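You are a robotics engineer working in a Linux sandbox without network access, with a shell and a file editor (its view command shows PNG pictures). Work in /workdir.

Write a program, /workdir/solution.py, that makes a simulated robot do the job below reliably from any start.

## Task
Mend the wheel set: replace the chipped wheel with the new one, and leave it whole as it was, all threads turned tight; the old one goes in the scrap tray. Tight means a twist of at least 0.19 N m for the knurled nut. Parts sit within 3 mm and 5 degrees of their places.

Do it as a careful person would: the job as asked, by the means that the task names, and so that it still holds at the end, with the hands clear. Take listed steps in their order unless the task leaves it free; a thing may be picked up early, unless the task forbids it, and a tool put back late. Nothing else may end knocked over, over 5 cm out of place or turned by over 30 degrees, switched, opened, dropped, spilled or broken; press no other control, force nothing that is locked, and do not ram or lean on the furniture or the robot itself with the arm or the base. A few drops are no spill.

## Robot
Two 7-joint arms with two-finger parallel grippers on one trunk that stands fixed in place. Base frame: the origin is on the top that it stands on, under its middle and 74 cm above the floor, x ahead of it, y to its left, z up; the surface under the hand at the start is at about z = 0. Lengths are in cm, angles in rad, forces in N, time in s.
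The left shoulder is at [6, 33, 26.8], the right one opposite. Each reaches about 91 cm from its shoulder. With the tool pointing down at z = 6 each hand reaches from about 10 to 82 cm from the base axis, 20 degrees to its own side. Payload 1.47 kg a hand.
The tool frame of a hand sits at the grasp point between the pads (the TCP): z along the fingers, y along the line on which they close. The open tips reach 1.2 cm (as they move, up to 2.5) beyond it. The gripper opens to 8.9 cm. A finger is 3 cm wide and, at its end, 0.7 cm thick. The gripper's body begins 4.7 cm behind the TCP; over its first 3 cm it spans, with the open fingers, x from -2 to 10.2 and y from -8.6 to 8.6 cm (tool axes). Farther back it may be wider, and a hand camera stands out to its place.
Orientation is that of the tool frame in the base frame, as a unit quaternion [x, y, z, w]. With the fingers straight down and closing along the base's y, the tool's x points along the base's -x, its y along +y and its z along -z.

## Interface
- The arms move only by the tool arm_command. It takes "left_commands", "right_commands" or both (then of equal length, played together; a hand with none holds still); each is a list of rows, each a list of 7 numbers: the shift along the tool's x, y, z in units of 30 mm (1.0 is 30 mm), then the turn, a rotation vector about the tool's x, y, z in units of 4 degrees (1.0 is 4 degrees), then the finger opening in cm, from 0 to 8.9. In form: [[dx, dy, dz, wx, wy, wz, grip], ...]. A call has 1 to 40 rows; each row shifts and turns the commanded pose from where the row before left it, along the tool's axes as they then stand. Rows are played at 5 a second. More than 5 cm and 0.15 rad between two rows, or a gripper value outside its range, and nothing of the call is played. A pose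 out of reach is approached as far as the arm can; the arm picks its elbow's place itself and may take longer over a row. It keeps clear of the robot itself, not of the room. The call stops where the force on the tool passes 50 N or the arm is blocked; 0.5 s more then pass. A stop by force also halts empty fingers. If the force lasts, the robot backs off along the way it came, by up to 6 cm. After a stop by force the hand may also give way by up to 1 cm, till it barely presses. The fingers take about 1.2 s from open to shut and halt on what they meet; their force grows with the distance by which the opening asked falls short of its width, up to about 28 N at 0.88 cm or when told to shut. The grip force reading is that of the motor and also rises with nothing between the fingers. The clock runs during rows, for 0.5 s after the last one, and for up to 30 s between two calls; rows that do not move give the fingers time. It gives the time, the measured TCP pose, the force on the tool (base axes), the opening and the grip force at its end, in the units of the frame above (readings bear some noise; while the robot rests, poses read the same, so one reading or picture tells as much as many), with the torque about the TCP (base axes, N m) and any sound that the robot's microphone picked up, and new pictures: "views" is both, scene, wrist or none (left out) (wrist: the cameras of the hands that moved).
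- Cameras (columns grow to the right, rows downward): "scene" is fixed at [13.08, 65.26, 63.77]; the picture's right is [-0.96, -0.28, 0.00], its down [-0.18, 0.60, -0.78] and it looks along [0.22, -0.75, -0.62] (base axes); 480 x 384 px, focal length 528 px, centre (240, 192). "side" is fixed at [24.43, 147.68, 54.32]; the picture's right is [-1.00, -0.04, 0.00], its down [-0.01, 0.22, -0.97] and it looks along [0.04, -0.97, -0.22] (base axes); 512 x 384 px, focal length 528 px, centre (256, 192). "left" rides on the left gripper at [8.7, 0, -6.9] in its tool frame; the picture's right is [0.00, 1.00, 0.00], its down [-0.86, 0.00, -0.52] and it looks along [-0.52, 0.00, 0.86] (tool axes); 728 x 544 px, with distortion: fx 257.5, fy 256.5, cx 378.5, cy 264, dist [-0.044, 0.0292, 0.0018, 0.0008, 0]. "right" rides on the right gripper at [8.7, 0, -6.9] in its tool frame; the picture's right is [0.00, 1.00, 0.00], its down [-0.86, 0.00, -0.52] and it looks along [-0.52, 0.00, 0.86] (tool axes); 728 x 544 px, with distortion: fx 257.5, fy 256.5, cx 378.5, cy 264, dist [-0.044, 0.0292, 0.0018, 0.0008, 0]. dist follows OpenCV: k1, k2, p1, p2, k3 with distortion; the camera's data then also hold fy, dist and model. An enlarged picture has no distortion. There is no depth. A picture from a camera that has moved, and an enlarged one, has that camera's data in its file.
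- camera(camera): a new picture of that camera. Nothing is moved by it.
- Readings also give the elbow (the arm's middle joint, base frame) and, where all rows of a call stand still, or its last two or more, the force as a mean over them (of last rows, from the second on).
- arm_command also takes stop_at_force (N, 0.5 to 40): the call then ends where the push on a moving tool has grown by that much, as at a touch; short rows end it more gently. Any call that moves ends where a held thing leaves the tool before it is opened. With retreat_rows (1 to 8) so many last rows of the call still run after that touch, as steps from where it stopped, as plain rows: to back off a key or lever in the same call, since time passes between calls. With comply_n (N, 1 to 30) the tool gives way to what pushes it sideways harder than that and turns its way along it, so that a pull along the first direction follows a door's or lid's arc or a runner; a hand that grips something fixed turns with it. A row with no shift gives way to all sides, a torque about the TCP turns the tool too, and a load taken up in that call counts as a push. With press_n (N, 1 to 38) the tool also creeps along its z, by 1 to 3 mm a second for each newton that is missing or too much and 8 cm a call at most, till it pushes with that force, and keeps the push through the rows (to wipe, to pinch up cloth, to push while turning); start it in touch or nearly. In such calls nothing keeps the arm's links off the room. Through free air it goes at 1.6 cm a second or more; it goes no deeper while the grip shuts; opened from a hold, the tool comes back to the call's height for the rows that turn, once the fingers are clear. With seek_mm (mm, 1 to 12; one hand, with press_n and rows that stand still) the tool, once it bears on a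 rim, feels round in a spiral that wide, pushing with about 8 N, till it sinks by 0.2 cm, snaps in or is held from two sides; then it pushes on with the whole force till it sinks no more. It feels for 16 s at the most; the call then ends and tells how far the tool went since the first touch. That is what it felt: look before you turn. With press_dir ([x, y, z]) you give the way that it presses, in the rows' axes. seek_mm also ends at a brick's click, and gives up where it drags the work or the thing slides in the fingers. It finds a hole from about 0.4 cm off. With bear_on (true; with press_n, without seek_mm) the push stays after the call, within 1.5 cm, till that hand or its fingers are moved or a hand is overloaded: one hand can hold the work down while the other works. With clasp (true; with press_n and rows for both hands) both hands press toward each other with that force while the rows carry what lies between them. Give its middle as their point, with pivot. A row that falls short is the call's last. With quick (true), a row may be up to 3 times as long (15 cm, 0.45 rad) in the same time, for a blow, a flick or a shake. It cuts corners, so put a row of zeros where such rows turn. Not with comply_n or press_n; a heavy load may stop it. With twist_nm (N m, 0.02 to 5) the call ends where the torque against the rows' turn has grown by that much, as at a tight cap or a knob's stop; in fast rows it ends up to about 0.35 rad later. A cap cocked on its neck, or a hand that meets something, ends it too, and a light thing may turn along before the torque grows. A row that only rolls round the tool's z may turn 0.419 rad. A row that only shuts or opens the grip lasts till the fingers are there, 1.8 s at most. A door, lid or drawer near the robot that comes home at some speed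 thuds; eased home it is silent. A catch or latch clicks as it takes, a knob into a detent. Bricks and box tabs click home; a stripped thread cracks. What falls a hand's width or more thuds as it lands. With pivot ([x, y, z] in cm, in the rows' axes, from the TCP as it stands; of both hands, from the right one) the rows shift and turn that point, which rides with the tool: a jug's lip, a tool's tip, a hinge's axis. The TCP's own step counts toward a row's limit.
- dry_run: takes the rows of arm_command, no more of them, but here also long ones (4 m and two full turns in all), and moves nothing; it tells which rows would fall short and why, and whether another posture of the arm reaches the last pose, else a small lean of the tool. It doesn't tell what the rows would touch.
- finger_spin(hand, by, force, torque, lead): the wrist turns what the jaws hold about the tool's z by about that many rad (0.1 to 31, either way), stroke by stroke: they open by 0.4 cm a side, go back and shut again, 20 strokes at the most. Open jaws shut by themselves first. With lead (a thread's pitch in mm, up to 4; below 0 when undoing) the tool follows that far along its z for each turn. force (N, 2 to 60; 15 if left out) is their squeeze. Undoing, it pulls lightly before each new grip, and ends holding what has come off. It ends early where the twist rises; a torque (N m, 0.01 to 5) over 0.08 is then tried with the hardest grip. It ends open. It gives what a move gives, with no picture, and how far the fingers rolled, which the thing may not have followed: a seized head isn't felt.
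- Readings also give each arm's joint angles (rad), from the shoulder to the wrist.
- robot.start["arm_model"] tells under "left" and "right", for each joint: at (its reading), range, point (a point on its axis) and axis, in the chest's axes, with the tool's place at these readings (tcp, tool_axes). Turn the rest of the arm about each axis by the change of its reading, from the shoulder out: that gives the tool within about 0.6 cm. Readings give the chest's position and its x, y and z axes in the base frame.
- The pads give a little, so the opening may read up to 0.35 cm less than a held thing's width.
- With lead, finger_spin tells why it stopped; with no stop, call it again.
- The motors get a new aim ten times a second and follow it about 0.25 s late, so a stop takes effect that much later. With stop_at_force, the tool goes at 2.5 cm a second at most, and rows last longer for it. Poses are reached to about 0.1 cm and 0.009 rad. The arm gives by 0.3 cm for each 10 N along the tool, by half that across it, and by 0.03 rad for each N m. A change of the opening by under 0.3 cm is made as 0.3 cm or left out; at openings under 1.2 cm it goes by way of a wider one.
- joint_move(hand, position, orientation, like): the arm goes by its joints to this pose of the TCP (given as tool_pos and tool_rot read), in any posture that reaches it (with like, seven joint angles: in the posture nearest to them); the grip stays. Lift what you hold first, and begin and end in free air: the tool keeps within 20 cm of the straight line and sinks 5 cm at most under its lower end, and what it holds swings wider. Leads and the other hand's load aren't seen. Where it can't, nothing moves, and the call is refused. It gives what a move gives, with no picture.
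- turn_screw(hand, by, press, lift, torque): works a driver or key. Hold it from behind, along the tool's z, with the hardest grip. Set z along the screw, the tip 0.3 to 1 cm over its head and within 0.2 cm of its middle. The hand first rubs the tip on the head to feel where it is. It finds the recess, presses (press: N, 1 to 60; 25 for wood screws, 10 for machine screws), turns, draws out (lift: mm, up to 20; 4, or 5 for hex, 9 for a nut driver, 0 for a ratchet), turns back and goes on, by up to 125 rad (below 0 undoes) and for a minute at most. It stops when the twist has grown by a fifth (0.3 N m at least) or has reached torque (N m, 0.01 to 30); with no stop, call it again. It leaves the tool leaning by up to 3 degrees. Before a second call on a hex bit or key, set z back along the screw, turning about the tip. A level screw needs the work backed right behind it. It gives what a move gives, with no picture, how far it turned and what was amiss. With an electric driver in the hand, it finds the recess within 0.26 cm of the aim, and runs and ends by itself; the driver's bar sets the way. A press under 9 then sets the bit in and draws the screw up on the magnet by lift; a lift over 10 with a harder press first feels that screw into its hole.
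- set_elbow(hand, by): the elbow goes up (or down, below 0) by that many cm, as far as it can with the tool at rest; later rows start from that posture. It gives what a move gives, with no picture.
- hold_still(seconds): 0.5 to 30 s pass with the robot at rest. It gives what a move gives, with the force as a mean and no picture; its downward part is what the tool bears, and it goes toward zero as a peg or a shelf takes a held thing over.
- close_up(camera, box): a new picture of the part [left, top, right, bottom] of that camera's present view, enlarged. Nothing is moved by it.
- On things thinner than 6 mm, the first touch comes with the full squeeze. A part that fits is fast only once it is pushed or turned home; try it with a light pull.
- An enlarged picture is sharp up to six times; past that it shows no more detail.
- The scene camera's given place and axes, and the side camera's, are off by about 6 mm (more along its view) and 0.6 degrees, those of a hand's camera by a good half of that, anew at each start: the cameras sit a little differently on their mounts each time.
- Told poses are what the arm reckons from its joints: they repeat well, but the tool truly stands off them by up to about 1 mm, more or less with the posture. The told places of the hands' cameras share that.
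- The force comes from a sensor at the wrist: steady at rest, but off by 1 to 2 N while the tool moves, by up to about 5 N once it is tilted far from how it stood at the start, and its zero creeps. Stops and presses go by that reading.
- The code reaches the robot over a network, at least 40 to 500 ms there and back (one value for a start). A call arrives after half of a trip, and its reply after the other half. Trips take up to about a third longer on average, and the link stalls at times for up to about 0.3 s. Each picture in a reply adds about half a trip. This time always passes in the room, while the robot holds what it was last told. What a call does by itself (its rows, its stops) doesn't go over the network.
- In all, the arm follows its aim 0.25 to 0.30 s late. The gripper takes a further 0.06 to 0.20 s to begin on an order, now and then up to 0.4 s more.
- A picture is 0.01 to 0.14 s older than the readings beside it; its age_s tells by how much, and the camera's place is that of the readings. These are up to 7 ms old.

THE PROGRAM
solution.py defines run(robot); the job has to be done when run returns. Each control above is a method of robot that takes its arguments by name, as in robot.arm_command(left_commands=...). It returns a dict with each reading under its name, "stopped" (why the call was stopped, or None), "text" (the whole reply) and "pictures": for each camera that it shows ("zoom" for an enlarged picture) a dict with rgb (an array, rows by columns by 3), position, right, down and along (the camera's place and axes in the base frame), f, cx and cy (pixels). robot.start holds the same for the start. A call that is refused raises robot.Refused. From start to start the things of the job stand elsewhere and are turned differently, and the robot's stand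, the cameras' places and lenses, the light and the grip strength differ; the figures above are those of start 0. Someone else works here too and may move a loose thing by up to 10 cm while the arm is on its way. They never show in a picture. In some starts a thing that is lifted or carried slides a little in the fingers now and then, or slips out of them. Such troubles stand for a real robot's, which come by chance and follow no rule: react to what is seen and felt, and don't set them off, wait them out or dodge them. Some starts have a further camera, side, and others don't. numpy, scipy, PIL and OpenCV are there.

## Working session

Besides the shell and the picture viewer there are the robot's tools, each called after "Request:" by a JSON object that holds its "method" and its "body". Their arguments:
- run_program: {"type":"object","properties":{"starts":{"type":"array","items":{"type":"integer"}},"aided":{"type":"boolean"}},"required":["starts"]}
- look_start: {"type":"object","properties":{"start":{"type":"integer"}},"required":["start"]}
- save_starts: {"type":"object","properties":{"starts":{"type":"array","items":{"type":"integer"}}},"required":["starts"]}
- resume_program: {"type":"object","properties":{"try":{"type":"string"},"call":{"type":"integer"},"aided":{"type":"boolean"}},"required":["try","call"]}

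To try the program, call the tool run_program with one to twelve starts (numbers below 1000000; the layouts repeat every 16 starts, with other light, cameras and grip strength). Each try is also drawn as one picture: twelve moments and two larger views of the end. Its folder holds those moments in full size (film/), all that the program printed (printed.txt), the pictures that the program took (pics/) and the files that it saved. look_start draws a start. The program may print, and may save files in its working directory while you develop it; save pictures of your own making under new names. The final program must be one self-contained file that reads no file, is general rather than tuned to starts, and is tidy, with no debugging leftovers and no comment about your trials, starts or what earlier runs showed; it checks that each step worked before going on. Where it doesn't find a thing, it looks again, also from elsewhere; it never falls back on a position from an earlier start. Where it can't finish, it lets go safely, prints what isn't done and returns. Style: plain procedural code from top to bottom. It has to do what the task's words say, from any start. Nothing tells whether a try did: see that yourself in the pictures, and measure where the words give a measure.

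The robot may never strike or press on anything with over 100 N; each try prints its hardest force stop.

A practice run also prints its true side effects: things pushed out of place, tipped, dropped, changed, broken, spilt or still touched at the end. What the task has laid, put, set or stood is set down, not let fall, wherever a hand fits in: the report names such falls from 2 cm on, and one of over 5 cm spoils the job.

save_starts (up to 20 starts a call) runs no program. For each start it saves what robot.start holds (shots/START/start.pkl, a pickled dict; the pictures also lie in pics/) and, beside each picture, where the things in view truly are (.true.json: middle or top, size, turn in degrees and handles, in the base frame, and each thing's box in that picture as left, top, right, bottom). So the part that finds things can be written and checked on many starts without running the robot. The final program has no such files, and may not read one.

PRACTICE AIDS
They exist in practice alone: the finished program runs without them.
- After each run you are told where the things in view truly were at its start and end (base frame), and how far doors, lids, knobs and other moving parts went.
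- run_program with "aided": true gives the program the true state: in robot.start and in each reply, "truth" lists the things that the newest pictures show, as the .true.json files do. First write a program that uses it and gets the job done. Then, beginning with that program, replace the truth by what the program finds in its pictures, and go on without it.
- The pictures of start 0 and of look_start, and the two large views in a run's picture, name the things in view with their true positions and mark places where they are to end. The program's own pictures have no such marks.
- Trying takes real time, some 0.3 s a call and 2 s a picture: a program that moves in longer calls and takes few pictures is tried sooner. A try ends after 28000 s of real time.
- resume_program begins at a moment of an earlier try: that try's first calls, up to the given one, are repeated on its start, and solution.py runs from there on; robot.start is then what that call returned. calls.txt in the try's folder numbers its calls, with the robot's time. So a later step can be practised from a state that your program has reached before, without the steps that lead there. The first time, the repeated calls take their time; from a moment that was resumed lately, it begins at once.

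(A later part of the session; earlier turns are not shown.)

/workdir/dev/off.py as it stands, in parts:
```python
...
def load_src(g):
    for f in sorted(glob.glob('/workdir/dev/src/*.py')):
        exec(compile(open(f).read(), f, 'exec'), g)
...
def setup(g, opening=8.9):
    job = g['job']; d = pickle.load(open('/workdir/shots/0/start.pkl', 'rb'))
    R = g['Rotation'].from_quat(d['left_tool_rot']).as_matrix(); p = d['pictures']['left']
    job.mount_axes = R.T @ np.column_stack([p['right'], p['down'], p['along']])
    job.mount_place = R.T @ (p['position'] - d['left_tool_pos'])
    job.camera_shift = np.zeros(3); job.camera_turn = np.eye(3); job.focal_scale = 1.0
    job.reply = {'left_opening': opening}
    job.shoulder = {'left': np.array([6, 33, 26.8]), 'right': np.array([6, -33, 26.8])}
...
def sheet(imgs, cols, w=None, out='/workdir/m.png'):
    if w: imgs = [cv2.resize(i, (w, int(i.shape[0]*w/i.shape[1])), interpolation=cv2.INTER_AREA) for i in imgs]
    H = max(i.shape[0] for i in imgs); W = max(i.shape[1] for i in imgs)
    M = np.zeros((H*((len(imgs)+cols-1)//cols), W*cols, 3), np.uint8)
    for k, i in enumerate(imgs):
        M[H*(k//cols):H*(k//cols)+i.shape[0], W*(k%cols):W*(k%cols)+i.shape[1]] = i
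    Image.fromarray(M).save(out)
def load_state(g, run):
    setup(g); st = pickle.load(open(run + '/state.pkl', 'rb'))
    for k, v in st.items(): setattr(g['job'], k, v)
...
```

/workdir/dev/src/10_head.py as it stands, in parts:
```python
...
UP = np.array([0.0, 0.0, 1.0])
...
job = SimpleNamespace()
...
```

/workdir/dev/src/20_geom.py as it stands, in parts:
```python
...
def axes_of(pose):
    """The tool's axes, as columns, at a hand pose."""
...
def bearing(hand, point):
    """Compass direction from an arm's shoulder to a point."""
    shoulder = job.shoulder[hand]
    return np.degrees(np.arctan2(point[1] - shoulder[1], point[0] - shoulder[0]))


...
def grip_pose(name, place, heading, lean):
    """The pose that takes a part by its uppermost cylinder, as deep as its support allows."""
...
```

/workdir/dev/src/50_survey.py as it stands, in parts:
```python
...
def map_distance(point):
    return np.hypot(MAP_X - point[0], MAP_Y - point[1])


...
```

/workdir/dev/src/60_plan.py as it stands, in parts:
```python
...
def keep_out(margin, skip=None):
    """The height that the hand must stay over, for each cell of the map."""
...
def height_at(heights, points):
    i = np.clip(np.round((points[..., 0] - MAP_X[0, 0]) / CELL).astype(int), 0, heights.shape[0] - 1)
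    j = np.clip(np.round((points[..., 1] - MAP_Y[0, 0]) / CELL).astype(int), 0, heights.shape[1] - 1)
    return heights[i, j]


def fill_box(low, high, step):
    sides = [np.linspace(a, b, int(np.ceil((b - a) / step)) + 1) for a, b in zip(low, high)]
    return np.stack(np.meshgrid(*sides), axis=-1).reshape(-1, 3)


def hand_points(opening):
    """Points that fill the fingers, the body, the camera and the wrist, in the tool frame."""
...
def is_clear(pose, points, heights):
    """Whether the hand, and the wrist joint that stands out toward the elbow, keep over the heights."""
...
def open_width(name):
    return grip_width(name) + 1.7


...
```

```bash
cd /workdir; tail -45 runs/015_start26/printed.txt | cut -c1-200 | head -30; cat runs/008_start0/printed.txt | cut -c1-170 | sed -n 1,75p
```

```text
# 165 set_fingers<let_go<set_down t302 [12.47, -0.59, 2.99] az-135/45 F [0.4, 0.1, 0.1] Tz -0.03 o 4.83 0.0 q [ 1.1  1.1 -1.   0.2 -0.9]  
# 166 rise<set_down<put_aside t304 [12.46, -0.51, 7.0] az-135/45 F [0.4, 0.0, -0.1] Tz -0.04 o 4.89 0.0 q [ 1.1  1.3 -0.9  0.4 -0.9]  
# 167 close_up close_view<inspect<set_down
   inspect short spacer [11.88 -1.23 -0.  ] off [-0.06 -0.07] support 0.56 True
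# 169 travel<spindle_heading<grip_on_spindle t307 [21.06, -9.59, 20.1] az-135/45 F [0.3, -0.3, 0.1] Tz -0.04 o 7.29 0.1 q [ 0.8  1.8 -0.7  0.2 -0.4]  
# 170 close_up close_view<inspect<grip_on_spindle
   inspect chipped wheel [ 21.   -10.23   2.8 ] off [ 0.05 -0.14] support 0.68 True
   seat chipped wheel [ 21.   -10.23   2.8 ]
# 171 lower<grip_on_spindle t314 [21.13, -9.63, 5.61] az-106/45 F [0.6, -0.4, 0.4] Tz -0.07 o 7.24 0.2 q [ 0.7  0.9 -0.7 -0.3 -0.5]  
# 172 set_fingers<take_hold<grip_on_spindle t316 [21.13, -9.58, 5.63] az-106/45 F [0.5, -0.4, 0.2] Tz -0.04 o 5.59 27.6 q [ 0.7  0.9 -0.7 -0.3 -0.5]  
# 173 lift_off t322 [21.1, -9.54, 19.5] az-106/45 F [0.4, -0.1, -0.7] Tz -0.05 o 5.59 27.6 q [ 0.8  1.7 -0.7  0.2 -0.4]  
# 174 close_up close_view<gauge<lift_off
   gauge chipped wheel shift [ 0.03 -0.05  0.02] world [ 0.04 -0.04  0.01] pitch 0.1 support 0.89
# 177 travel<set_down<put_aside t326 [33.08, -30.65, 6.35] az-106/45 F [0.4, -0.6, -0.5] Tz -0.05 o 5.59 27.8 q [ 1.1  0.9 -0.7  0.1 -0.5]  
# 178 close_up close_view<gauge<set_down
   gauge chipped wheel shift [-0.01 -0.01 -0.  ] world [ 0.01  0.01 -0.  ] pitch -0.2 support 0.90
# 179 lower<set_down<put_aside t328 [33.06, -30.51, 3.63] az-102/45 F [0.3, -0.2, -0.3] Tz -0.04 o 5.59 27.6 q [ 1.1  0.9 -0.7  0.1 -0.5]  
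# 180 lower<set_down<put_aside t331 [33.12, -30.55, 2.87] az-102/45 F [0.6, -0.8, 0.8] Tz -0.08 o 5.59 27.8 q [ 1.2  0.9 -0.7  0.1 -0.5] TOUCH 8 : 
   set_down chipped wheel [ 33.02 -31.1    0.04]
# 181 set_fingers<let_go<set_down t332 [33.12, -30.55, 2.87] az-102/45 F [0.6, -0.4, 0.3] Tz -0.07 o 7.32 0.0 q [ 1.2  0.9 -0.7  0.1 -0.5]  
# 182 rise<set_down<put_aside t333 [33.05, -30.49, 6.85] az-102/45 F [0.2, -0.3, 0.1] Tz -0.03 o 7.32 0.0 q [ 1.1  0.9 -0.7  0.1 -0.5]  
# 183 close_up close_view<inspect<set_down
   inspect chipped wheel [ 32.99 -31.14   0.  ] off [-0.03 -0.05] support 0.93 True
{'new wheel': array([  2.15, -21.35,   0.  ]), 'cap': array([30.02, -8.7 , -0.  ]), 'nut': array([ 30.07, -16.21,   0.  ]), 'flange': array([29.92, -2.68, -0.  ]), 'green wheel': array([ 26.87, -23.62
# 184 dry NO left hand would fall short: row 10, 11, 12, 13 (row 10: the arm would meet the other arm; short by 5.8 cm and 
# 185 dry NO left hand would fall short: row 8, 9, 10, 11 (row 8: the arm would meet the other arm; short by 5.5 cm and 0.0
# 186 dry NO left hand would fall short: row 9, 10, 11, 12 (row 9: the arm would meet the other arm; short by 5.8 cm and 0.
# 187 dry NO left hand would fall short: row 10, 11, 12, 13 (row 10: the arm would meet the other arm; short by 1.2 cm and 
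Traceback (most recent call last):
4 go t 91.2 [21.04, -9.99, 18.81] F [0.1, -0.1, -1.2] T [0.01, 0.01, 0.0] o 3.56 27.6 q [0.66, -0.01, 0.57, 2.17, 0.01, 0.97, 2.46]  
5 go t 92.0 [20.91, -10.04, 18.79] F [0.2, -0.2, -1.0] T [0.03, 0.03, 0.0] o 3.56 28.3 q [0.66, -0.01, 0.57, 2.17, 0.01, 0.97, 2.46]  
6 shift t 95.5 [20.98, -9.99, 16.25] F [0.3, 0.3, 0.3] T [0.0, -0.02, 0.01] o 3.56 28.3 q [0.66, 0.03, 0.57, 2.21, -0.02, 0.9, 2.48] stopped in row 15 (left hand): the fo
8 do t 100.0 [20.97, -9.98, 16.13] F [0.7, 0.7, 3.1] T [0.08, -0.03, 0.04] o 3.56 28.8 q [0.55, 0.04, 0.7, 2.2, -0.04, 0.9, -2.51]  ['left_mean force: [0.72, 0.96, 2.99]'
9 back t 105.0 [20.96, -10.01, 16.13] F [0.0, 0.1, 0.1] T [0.0, 0.01, 0.0] o 3.59 27.7 q [0.67, 0.04, 0.56, 2.21, -0.02, 0.9, 2.49]  
10 do t 110.2 [21.01, -10.0, 15.98] F [2.2, 1.8, 2.7] T [-0.02, 0.01, 0.03] o 3.59 27.5 q [0.54, 0.05, 0.7, 2.2, -0.04, 0.9, -2.5]  ['left_mean force: [2.38, 1.39, 2.74]'
11 back t 115.0 [20.98, -9.97, 16.01] F [-0.1, 0.0, 0.2] T [-0.01, -0.05, 0.03] o 3.59 28.0 q [0.67, 0.04, 0.57, 2.21, -0.03, 0.9, 2.49]  
12 do t 119.0 [20.97, -9.97, 15.87] F [-0.1, -0.4, 2.9] T [0.21, -0.02, 0.03] o 3.59 27.6 q [0.53, 0.05, 0.71, 2.21, -0.04, 0.9, -2.51]  ['left_mean force: [-0.13, -0.13,
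13 back t 123.8 [20.96, -9.99, 15.92] F [1.4, -0.3, 0.3] T [-0.02, 0.03, 0.02] o 3.56 28.0 q [0.67, 0.04, 0.57, 2.21, -0.03, 0.89, 2.49]  
14 do t 127.8 [21.0, -10.0, 15.77] F [2.1, 1.2, 2.5] T [0.06, 0.0, 0.03] o 3.56 27.8 q [0.52, 0.05, 0.72, 2.21, -0.04, 0.9, -2.5]  ['left_mean force: [2.32, 0.94, 2.44]']
15 back t 132.6 [20.97, -10.04, 15.77] F [0.1, -0.1, 0.2] T [0.02, 0.01, 0.03] o 3.56 27.5 q [0.67, 0.04, 0.57, 2.21, -0.03, 0.89, 2.49]  
16 do t 136.2 [21.01, -10.03, 15.61] F [2.4, 0.9, 2.5] T [0.09, -0.18, 0.01] o 3.56 27.9 q [0.52, 0.06, 0.72, 2.21, -0.04, 0.89, -2.49]  ['left_mean force: [2.19, 1.03, 2
17 back t 141.2 [20.96, -10.01, 15.67] F [0.5, -0.4, 0.2] T [0.02, 0.0, -0.01] o 3.59 27.7 q [0.68, 0.04, 0.56, 2.21, -0.03, 0.89, 2.5]  
18 do t 145.2 [20.94, -10.0, 15.65] F [-0.3, 0.9, 2.7] T [0.02, 0.0, 0.03] o 3.59 27.4 q [0.66, 0.05, 0.57, 2.21, -0.03, 0.89, 1.99]  ['left_mean force: [-0.19, 0.89, 2.6
19 do t 148.4 [20.94, -9.98, 15.64] F [-0.2, 0.8, 2.4] T [0.02, 0.03, 0.03] o 3.59 27.6 q [0.65, 0.05, 0.59, 2.21, -0.03, 0.89, 1.5]  ['left_mean force: [-0.21, 0.77, 2.5
20 do t 151.6 [20.94, -9.96, 15.63] F [-0.1, 0.8, 2.2] T [0.03, -0.01, 0.04] o 3.59 28.4 q [0.64, 0.05, 0.6, 2.21, -0.03, 0.89, 1.0]  ['left_mean force: [0.08, 0.86, 2.54
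21 do t 154.8 [20.96, -9.95, 15.59] F [-0.9, 2.9, 4.3] T [0.2, 0.0, 0.03] o 3.59 27.7 q [0.62, 0.05, 0.62, 2.21, -0.04, 0.89, 0.5]  ['left_mean force: [-1.09, 3.09, 4.06]
22 do t 158.0 [20.97, -9.94, 15.57] F [-0.4, 3.6, 4.0] T [0.11, 0.09, 0.04] o 3.59 28.0 q [0.61, 0.05, 0.64, 2.22, -0.04, 0.89, 0.0]  ['left_mean force: [-0.61, 3.55, 4.0
23 do t 161.2 [20.99, -9.94, 15.56] F [0.7, 2.9, 2.0] T [0.02, -0.08, -0.01] o 3.59 27.7 q [0.59, 0.05, 0.65, 2.21, -0.04, 0.89, -0.5]  ['left_mean force: [0.79, 3.3, 2.6
24 do t 165.6 [21.0, -9.95, 15.54] F [2.6, 0.7, 0.5] T [0.0, 0.0, 0.03] o 3.59 27.7 q [0.57, 0.05, 0.67, 2.21, -0.04, 0.89, -0.99]  ['left_mean force: [2.52, 0.62, 0.31]'
25 do t 168.8 [21.02, -9.97, 15.53] F [3.3, 0.6, 0.0] T [0.01, 0.02, 0.03] o 3.59 27.8 q [0.56, 0.06, 0.69, 2.21, -0.04, 0.89, -1.49]  ['left_mean force: [3.19, 0.69, 0.0
26 do t 172.1 [21.02, -9.98, 15.51] F [3.0, 1.0, 0.4] T [-0.04, 0.0, 0.03] o 3.59 27.5 q [0.54, 0.06, 0.7, 2.21, -0.05, 0.89, -1.99]  ['left_mean force: [3.05, 0.88, 0.31
27 do t 175.3 [21.01, -10.0, 15.5] F [3.1, 1.2, 0.4] T [-0.05, 0.01, 0.03] o 3.59 27.8 q [0.52, 0.06, 0.72, 2.21, -0.05, 0.89, -2.48]  ['left_mean force: [3.24, 0.96, 0.3
28 back t 180.3 [20.96, -10.0, 15.65] F [0.9, -0.4, 0.0] T [0.01, 0.0, 0.0] o 3.59 28.2 q [0.68, 0.04, 0.56, 2.21, -0.03, 0.89, 2.5]  
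29 do t 184.3 [20.95, -9.99, 15.64] F [-0.4, 0.9, 2.6] T [0.0, 0.0, 0.03] o 3.59 28.3 q [0.66, 0.05, 0.58, 2.21, -0.03, 0.89, 2.0]  ['left_mean force: [-0.22, 0.96, 2.55]
30 do t 187.6 [20.94, -9.98, 15.62] F [-0.1, 1.2, 2.7] T [-0.03, -0.01, 0.03] o 3.59 27.7 q [0.65, 0.05, 0.59, 2.21, -0.03, 0.89, 1.5]  ['left_mean force: [0.01, 0.97, 2.
31 do t 190.8 [20.94, -9.97, 15.61] F [0.0, 1.2, 2.6] T [-0.04, 0.04, 0.03] o 3.59 27.9 q [0.63, 0.05, 0.61, 2.21, -0.03, 0.89, 1.01]  ['left_mean force: [-0.02, 0.98, 2.
32 do t 194.0 [20.95, -9.96, 15.6] F [-0.6, 3.8, 4.4] T [0.0, 0.06, 0.03] o 3.59 28.1 q [0.62, 0.05, 0.62, 2.21, -0.04, 0.89, 0.51]  ['left_mean force: [-0.71, 3.65, 4.0]
33 do t 197.2 [20.97, -9.95, 15.58] F [-0.7, 3.6, 3.8] T [0.0, 0.04, 0.04] o 3.59 27.5 q [0.6, 0.05, 0.64, 2.21, -0.04, 0.89, 0.02]  ['left_mean force: [-0.83, 3.48, 3.76
34 do t 200.4 [20.98, -9.95, 15.56] F [1.1, 4.3, 3.7] T [0.01, 0.03, 0.04] o 3.59 28.3 q [0.58, 0.05, 0.66, 2.21, -0.04, 0.89, -0.49]  ['left_mean force: [0.96, 4.17, 3.7
35 do t 203.6 [20.99, -9.96, 15.55] F [2.8, -0.5, 0.4] T [0.09, 0.08, 0.02] o 3.59 28.4 q [0.57, 0.06, 0.67, 2.21, -0.04, 0.89, -0.99]  ['left_mean force: [2.67, -0.02, 0
36 do t 206.8 [21.01, -9.97, 15.53] F [3.6, 0.3, 0.1] T [0.02, 0.03, 0.04] o 3.59 28.3 q [0.55, 0.06, 0.69, 2.21, -0.04, 0.89, -1.49]  ['left_mean force: [3.43, 0.46, 0.2
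37 do t 210.0 [20.98, -9.99, 15.54] F [2.9, 0.7, 0.4] T [-0.02, 0.0, 0.04] o 3.59 27.8 q [0.53, 0.06, 0.71, 2.21, -0.05, 0.89, -1.97]  ['left_mean force: [2.84, 0.56, 0.3
38 do t 213.3 [20.98, -10.0, 15.52] F [3.2, 0.9, 0.3] T [-0.04, 0.0, 0.03] o 3.56 27.7 q [0.52, 0.06, 0.73, 2.21, -0.05, 0.89, -2.48]  ['left_mean force: [3.36, 0.87, 0.2
39 back t 218.2 [20.97, -10.01, 15.64] F [-0.7, 0.6, 0.3] T [-0.04, 0.02, 0.02] o 3.51 27.9 q [0.67, 0.04, 0.56, 2.22, -0.03, 0.88, 2.5]  
40 do t 221.4 [20.96, -10.01, 15.63] F [-1.2, 1.1, 2.4] T [-0.01, 0.0, 0.03] o 3.51 28.6 q [0.66, 0.05, 0.58, 2.21, -0.03, 0.89, 2.0]  ['left_mean force: [-1.07, 0.98, 2.
41 do t 224.7 [20.96, -10.0, 15.61] F [-1.0, 1.4, 2.7] T [-0.06, -0.03, 0.04] o 3.51 28.2 q [0.65, 0.05, 0.59, 2.21, -0.03, 0.89, 1.51]  ['left_mean force: [-0.74, 1.16, 
42 do t 227.9 [20.96, -9.99, 15.6] F [-0.5, 1.0, 2.9] T [-0.02, 0.06, 0.04] o 3.51 28.0 q [0.63, 0.05, 0.61, 2.21, -0.03, 0.89, 1.02]  ['left_mean force: [-0.67, 0.88, 2.
43 do t 231.1 [20.96, -9.99, 15.59] F [-0.6, 1.1, 2.5] T [-0.04, 0.0, 0.04] o 3.51 27.9 q [0.62, 0.05, 0.62, 2.21, -0.04, 0.89, 0.51]  ['left_mean force: [-0.64, 0.89, 2.
44 do t 233.7 [20.97, -9.99, 15.58] F [0.4, 0.1, 0.4] T [-0.01, 0.03, -0.16] o 3.51 28.0 q [0.6, 0.05, 0.64, 2.21, -0.04, 0.89, 0.13] stopped in row 10 (left hand): the t
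46 tight t 235.0 [20.97, -9.98, 15.58] F [-0.2, -0.2, -0.1] T [-0.01, -0.01, 0.16] o 3.51 27.6 q [0.6, 0.05, 0.64, 2.21, -0.04, 0.89, 0.13]  ['left_mean force: [-0.06, -0
47 tight t 236.2 [20.97, -9.98, 15.58] F [0.0, -0.2, 0.0] T [-0.01, 0.02, 0.18] o 3.51 28.0 q [0.6, 0.05, 0.64, 2.21, -0.04, 0.89, 0.1]  ['left_mean force: [-0.05, -0.13,
48 tight t 237.4 [20.97, -9.98, 15.58] F [0.0, 0.1, 0.0] T [-0.03, 0.02, 0.19] o 3.51 28.1 q [0.6, 0.05, 0.64, 2.21, -0.04, 0.89, 0.08]  ['left_mean force: [0.0, -0.08, -
49 tight t 238.6 [20.97, -9.98, 15.58] F [0.0, -0.2, -0.1] T [0.0, 0.02, 0.21] o 3.51 28.0 q [0.6, 0.05, 0.64, 2.21, -0.04, 0.89, 0.07]  ['left_mean force: [-0.08, -0.08,
50 tight t 239.8 [20.97, -9.98, 15.58] F [-0.2, 0.2, -0.1] T [-0.06, 0.01, 0.22] o 3.51 27.7 q [0.6, 0.05, 0.64, 2.21, -0.04, 0.89, 0.04]  ['left_mean force: [-0.2, -0.07
51 tight t 241.0 [20.97, -9.98, 15.58] F [-0.1, -0.1, -0.2] T [-0.02, 0.01, 0.23] o 3.51 27.9 q [0.6, 0.05, 0.64, 2.21, -0.04, 0.89, 0.03]  ['left_mean force: [-0.07, -0.
52 tight t 242.2 [20.97, -9.98, 15.58] F [-0.1, -0.2, -0.2] T [-0.02, 0.0, 0.25] o 3.51 28.0 q [0.6, 0.05, 0.64, 2.21, -0.04, 0.89, 0.01]  ['left_mean force: [-0.2, -0.14
53 tight t 243.4 [20.97, -9.99, 15.58] F [-0.2, -0.2, -0.2] T [-0.03, -0.01, 0.25] o 3.51 27.9 q [0.6, 0.05, 0.64, 2.21, -0.04, 0.89, -0.01]  ['left_mean force: [-0.28, -
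54 tight t 244.6 [20.97, -9.99, 15.58] F [-0.1, -0.4, 0.2] T [0.01, 0.0, 0.28] o 3.51 28.0 q [0.6, 0.05, 0.64, 2.21, -0.04, 0.89, -0.03]  ['left_mean force: [-0.33, -0.22
55 tight t 245.8 [20.97, -9.99, 15.58] F [-0.3, -0.3, 0.0] T [-0.01, -0.02, 0.28] o 3.51 28.1 q [0.6, 0.05, 0.64, 2.21, -0.04, 0.89, -0.05]  ['left_mean force: [-0.25, -0
56 tight t 247.0 [20.97, -9.99, 15.57] F [-0.2, -0.1, -0.1] T [-0.04, 0.02, 0.29] o 3.51 27.9 q [0.6, 0.05, 0.64, 2.21, -0.04, 0.89, -0.07]  ['left_mean force: [-0.31, -0
57 tight t 248.2 [20.97, -9.99, 15.57] F [-0.3, -0.4, -0.3] T [0.0, -0.01, 0.32] o 3.51 27.8 q [0.6, 0.05, 0.64, 2.21, -0.04, 0.89, -0.09]  ['left_mean force: [-0.34, -0.
58 tight t 249.4 [20.97, -9.99, 15.57] F [-0.5, -0.4, -0.1] T [0.0, -0.04, 0.33] o 3.51 27.9 q [0.6, 0.05, 0.64, 2.21, -0.04, 0.89, -0.11]  ['left_mean force: [-0.31, -0.
59 tight t 250.6 [20.97, -9.99, 15.57] F [-0.1, -0.2, -0.1] T [-0.02, 0.02, 0.3] o 3.51 28.0 q [0.6, 0.05, 0.64, 2.21, -0.04, 0.89, -0.13]  ['left_mean force: [-0.27, -0.
60 tight t 251.8 [20.97, -9.99, 15.57] F [-0.2, -0.1, -0.1] T [-0.03, 0.0, 0.33] o 3.51 27.6 q [0.6, 0.05, 0.64, 2.21, -0.04, 0.89, -0.15]  ['left_mean force: [-0.22, -0.
61 tight t 253.0 [20.97, -9.99, 15.57] F [-0.1, -0.3, -0.2] T [0.0, 0.02, 0.31] o 3.51 28.2 q [0.6, 0.05, 0.65, 2.21, -0.04, 0.89, -0.17]  ['left_mean force: [-0.3, -0.26
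62 tight t 254.2 [20.97, -9.99, 15.57] F [-0.3, -0.2, -0.2] T [-0.04, 0.0, 0.33] o 3.51 28.0 q [0.6, 0.05, 0.65, 2.21, -0.04, 0.89, -0.19]  ['left_mean force: [-0.3, -0.2
63 tight t 255.4 [20.97, -9.99, 15.57] F [-0.3, -0.2, -0.1] T [-0.01, 0.0, 0.35] o 3.51 27.9 q [0.6, 0.05, 0.65, 2.21, -0.04, 0.89, -0.21]  ['left_mean force: [-0.31, -0.
64 tight t 256.6 [20.97, -9.98, 15.57] F [-0.6, 0.4, -0.1] T [-0.08, -0.03, 0.4] o 3.51 27.7 q [0.59, 0.05, 0.65, 2.21, -0.04, 0.89, -0.23]  ['left_mean force: [-0.36, -0
65 tight t 257.8 [20.97, -9.98, 15.57] F [-0.4, -0.1, -0.3] T [-0.02, 0.01, 0.44] o 3.51 27.9 q [0.59, 0.05, 0.65, 2.21, -0.04, 0.89, -0.25]  ['left_mean force: [-0.37, -
66 tight t 259.1 [20.97, -9.97, 15.57] F [-0.5, -0.1, -0.2] T [-0.03, 0.0, 0.51] o 3.56 28.0 q [0.59, 0.05, 0.65, 2.21, -0.04, 0.89, -0.27]  ['left_mean force: [-0.55, -0
67 tight t 260.3 [20.98, -9.96, 15.57] F [-0.2, -0.2, -0.2] T [-0.01, 0.01, 0.45] o 3.56 28.1 q [0.59, 0.05, 0.65, 2.21, -0.04, 0.89, -0.29]  ['left_mean force: [-0.39, -
68 tight t 261.5 [20.98, -9.95, 15.57] F [-0.6, -0.1, -0.2] T [-0.02, -0.02, 0.51] o 3.56 28.4 q [0.59, 0.05, 0.65, 2.21, -0.04, 0.89, -0.31]  ['left_mean force: [-0.46, 
69 tight t 262.8 [20.98, -9.95, 15.56] F [-0.3, 0.3, -0.1] T [-0.08, 0.0, 0.43] o 3.56 27.6 q [0.59, 0.05, 0.65, 2.21, -0.04, 0.89, -0.33]  ['left_mean force: [-0.35, 0.0
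70 tight t 264.0 [20.98, -9.94, 15.56] F [-0.3, 0.2, 0.0] T [-0.04, -0.01, 0.4] o 3.59 28.0 q [0.59, 0.05, 0.65, 2.21, -0.04, 0.89, -0.35]  ['left_mean force: [-0.34, 0.0
71 tight t 265.2 [20.97, -9.91, 15.57] F [-0.2, 0.0, 0.1] T [-0.02, 0.0, 0.39] o 3.59 28.3 q [0.59, 0.05, 0.65, 2.21, -0.04, 0.89, -0.37]  ['left_mean force: [-0.32, 0.04
72 tight t 266.4 [20.97, -9.91, 15.57] F [-0.1, -0.1, -0.4] T [0.0, -0.01, 0.36] o 3.59 27.7 q [0.59, 0.05, 0.65, 2.21, -0.04, 0.89, -0.39]  ['left_mean force: [-0.13, 0.
73 tight t 267.6 [20.97, -9.94, 15.57] F [-0.1, 0.3, -0.4] T [0.01, 0.07, 0.27] o 3.59 27.9 q [0.59, 0.05, 0.65, 2.21, -0.04, 0.89, -0.41]  ['left_mean force: [-0.52, 1.1
74 tight t 268.8 [20.98, -9.94, 15.57] F [-0.1, 0.0, -0.5] T [-0.03, 0.02, 0.33] o 3.59 27.9 q [0.59, 0.05, 0.65, 2.21, -0.04, 0.89, -0.43]  ['left_mean force: [-0.24, -0
75 tight t 270.0 [20.98, -9.93, 15.57] F [-0.2, -0.1, -0.3] T [0.02, -0.01, 0.28] o 3.59 27.9 q [0.59, 0.05, 0.65, 2.21, -0.04, 0.89, -0.45]  ['left_mean force: [-0.09, 0
76 tight t 271.2 [20.98, -9.93, 15.57] F [0.2, -0.1, -0.4] T [0.02, 0.05, 0.29] o 3.59 27.6 q [0.58, 0.05, 0.65, 2.21, -0.04, 0.89, -0.48]  ['left_mean force: [-0.01, 0.1
77 tight t 272.4 [20.98, -9.92, 15.57] F [0.2, -0.1, -0.3] T [0.01, 0.04, 0.26] o 3.59 28.2 q [0.58, 0.05, 0.65, 2.21, -0.04, 0.89, -0.49]  ['left_mean force: [-0.08, 0.0
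78 tight t 273.6 [20.98, -9.92, 15.57] F [0.0, 0.2, -0.3] T [-0.03, -0.01, 0.2] o 3.56 28.2 q [0.58, 0.05, 0.66, 2.21, -0.04, 0.89, -0.51]  ['left_mean force: [0.03, 0.04
79 tight t 274.9 [20.98, -9.92, 15.57] F [0.2, 0.1, -0.1] T [-0.04, 0.02, 0.16] o 3.56 27.9 q [0.58, 0.05, 0.66, 2.21, -0.04, 0.89, -0.54]  ['left_mean force: [0.17, 0.18
80 tight t 276.1 [20.99, -9.91, 15.57] F [0.2, 0.3, -0.1] T [-0.05, 0.03, 0.15] o 3.56 27.2 q [0.58, 0.05, 0.66, 2.21, -0.04, 0.89, -0.56]  ['left_mean force: [0.11, 0.05
```

View /workdir/runs/015_start26/film.png

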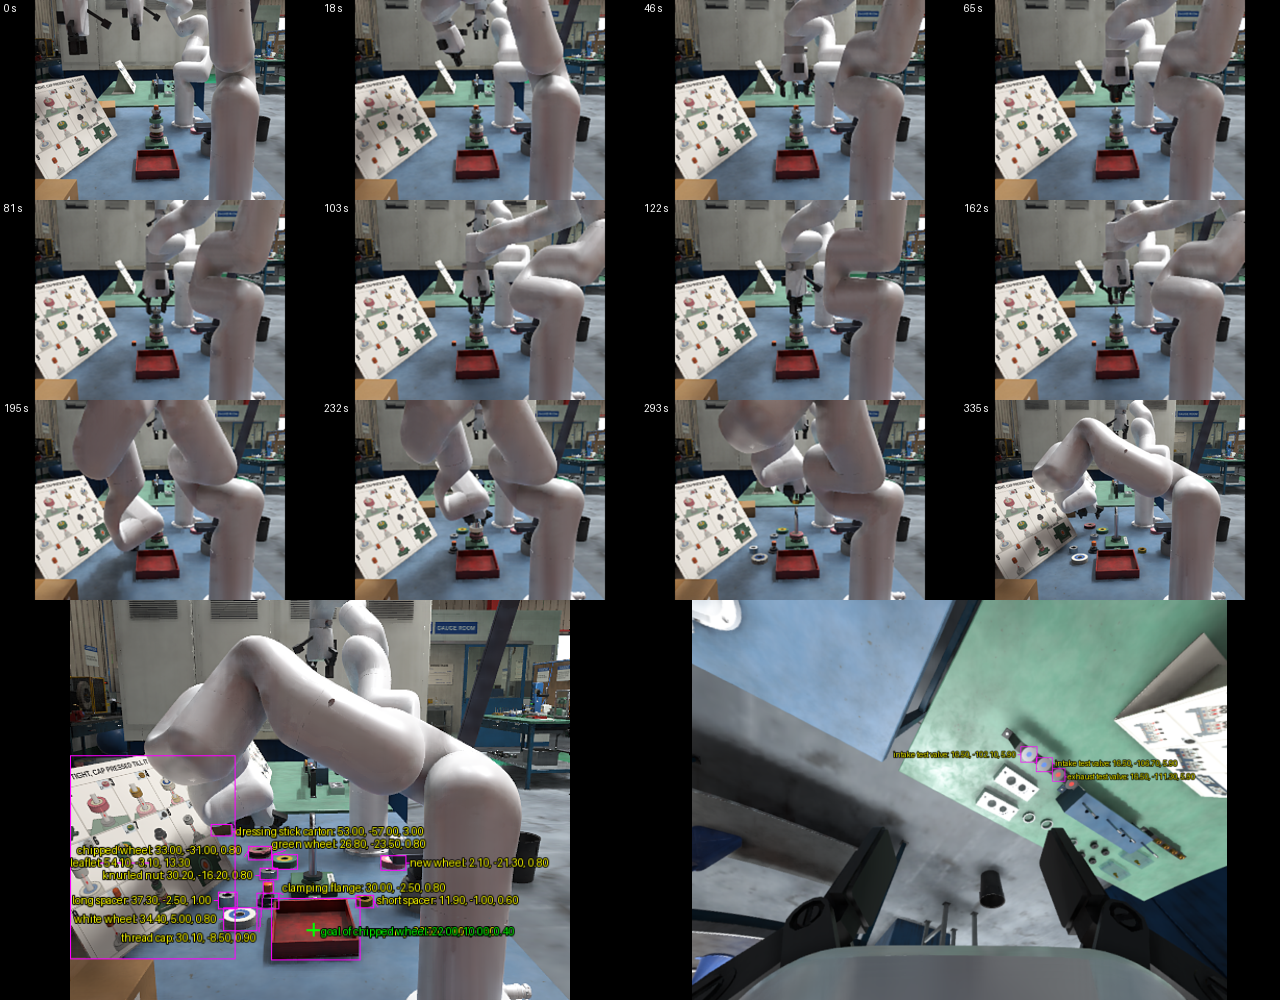

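```bash
cd /workdir; cat > dev/t8.py <<'E'
import sys, time, re; sys.path.insert(0,'/workdir/dev')
from off import *
load_src(globals())
run=sys.argv[1]; load_state(globals(),run)
H=keep_out(0)
im=np.stack([np.clip(H*9,0,255),np.clip(H*40,0,200),(H==0)*120],-1).astype(np.uint8)
for n,p in job.lying.items(): im[map_distance(p)<0.6]=(255,0,255)
sheet([cv2.resize(im[::-1,::-1][40:340,30:420].copy(),None,fx=2.5,fy=2.5,interpolation=cv2.INTER_NEAREST)],1)
name='new wheel'; place=job.lying[name]; pts=hand_points(open_width(name))
for lean in (45,25,0):
  for m in (1.25,0.25):
    h=keep_out(m,skip=name)
    print(lean,m,[a for a in range(-270,90,15) if is_clear(grip_pose(name,place,a,lean),pts,h)])
print(bearing('left',place))
E
rm -f m.png; python3 dev/t8.py runs/015_start26
```

```text
45 1.25 [-15]
45 0.25 [-150, -15, 0]
25 1.25 []
25 0.25 [-15]
0 1.25 []
0 0.25 [-270, -255, -240, -225, 75]
-94.06313668140054
```

View /workdir/m.png

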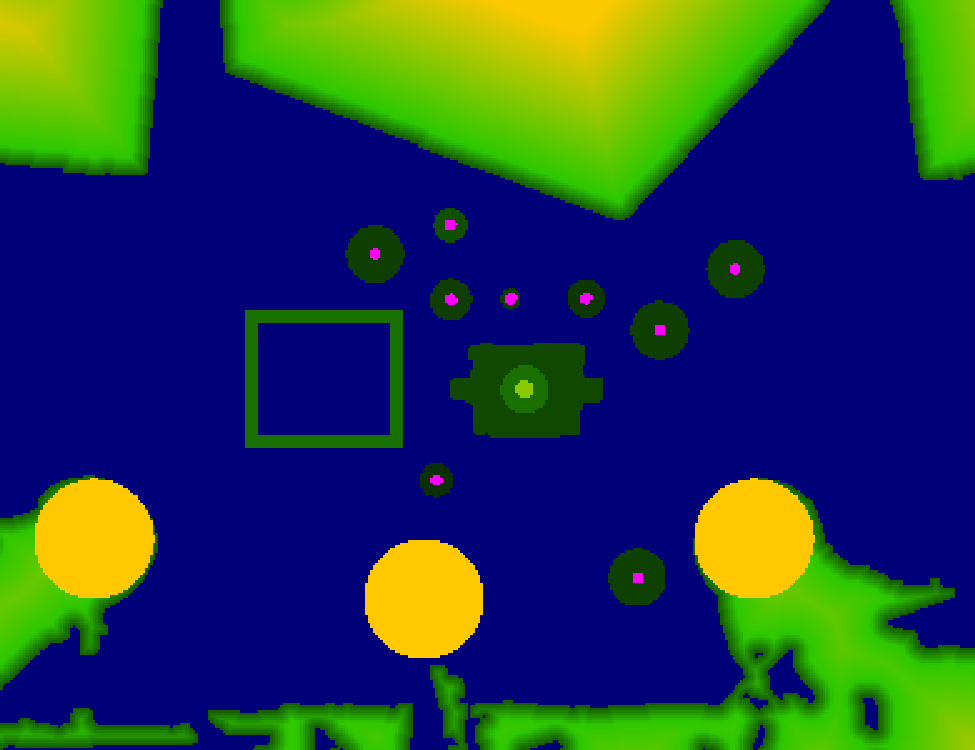

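```bash
cd /workdir; cat >> dev/t8.py <<'E'
h=keep_out(0.25,skip=name)
for lean,az in ((45,-165),(45,-150),(45,-135),(45,-120),(45,-105),(25,-135),(25,-150),(25,-30),(0,-94)):
    pose=grip_pose(name,place,az,lean); axes=axes_of(pose)
    wrist = pose[:3] - 24.7 * axes[:, 2]
    to_elbow = job.shoulder["left"] + 25 * UP - wrist
    to_elbow -= (to_elbow @ axes[:, 2]) * axes[:, 2]
    joint = wrist + 7.6 * to_elbow / np.linalg.norm(to_elbow) + fill_box([-4, -4, -5], [4, 4, -5], 2)
    w=np.vstack([pose[:3]+pts@axes.T,joint]); bad=w[:,2]<height_at(h,w)
    print(lean,az,bad.sum(),w[bad].mean(0) if bad.any() else '',((w[bad]-pose[:3])@axes).mean(0) if bad.any() else '')
E
python3 dev/t8.py runs/015_start26 | tail -9; grep -n "dry\|lean" runs/012_start10/printed.txt | cut -c1-170 | head -70
```

```text
45 -165 28 [  7.785 -27.825   6.324] [ 0.315 -7.713 -4.866]
45 -150 0  
45 -135 2 [ 4.956 -0.947 16.023] [ -1.767  12.443 -20.664]
45 -120 13 [ 2.367 -1.432 15.239] [ -2.991   9.771 -20.78 ]
45 -105 93 [ 2.602 -2.078 17.305] [ -2.501   4.551 -23.212]
25 -135 3 [ 3.574 -3.471 18.701] [ -5.252  11.636 -20.168]
25 -150 8 [  7.942 -27.594   7.515] [ 0.675 -8.304 -5.062]
25 -30 2 [-0.466 -5.332 19.996] [ -1.646 -12.564 -19.916]
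0 -94 52 [  2.19  -30.444  10.838] [ 9.069 -0.674 -8.638]
```

```bash
cd /workdir; cat > dev/t9.py <<'E'
import sys; sys.path.insert(0,'/workdir/dev')
from off import *
imgs=[]
for s in range(16):
    d=pickle.load(open(f'shots/{s}/start.pkl','rb'))
    for cam in ('scene','side'):
        if cam in d['pictures']:
            p=d['pictures'][cam]; A=np.column_stack([p['right'],p['down'],p['along']])
            def pr(P): l=(np.array(P,float)-p['position'])@A; return (l[:2]/l[2]*p['f']+[p['cx'],p['cy']])
            u=pr([0,0,5]); h,w=p['rgb'].shape[:2]
            if 20<u[0]<w-20 and 20<u[1]<h-10:
                im=cv2.resize(p['rgb'],None,fx=2,fy=2)
                for z in range(0,41,5): cv2.circle(im,tuple((2*pr([0,0,z])).astype(int)),3,(255,0,0),-1)
                for a in np.arange(0,6.28,0.3): cv2.circle(im,tuple((2*pr([6*np.cos(a),6*np.sin(a),0])).astype(int)),2,(0,255,0),-1)
                c=(2*u).astype(int); im=np.pad(im,((400,400),(400,400),(0,0)))[c[1]+400-300:c[1]+400+100,c[0]+400-160:c[0]+400+160].copy()
                cv2.putText(im,f'{s} {cam} {p["position"].round()}',(2,14),0,0.45,(255,255,0)); imgs.append(im)
print(len(imgs)); sheet(imgs[:8],4)
E
rm -f m.png; python3 dev/t9.py
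```

```text
32
```

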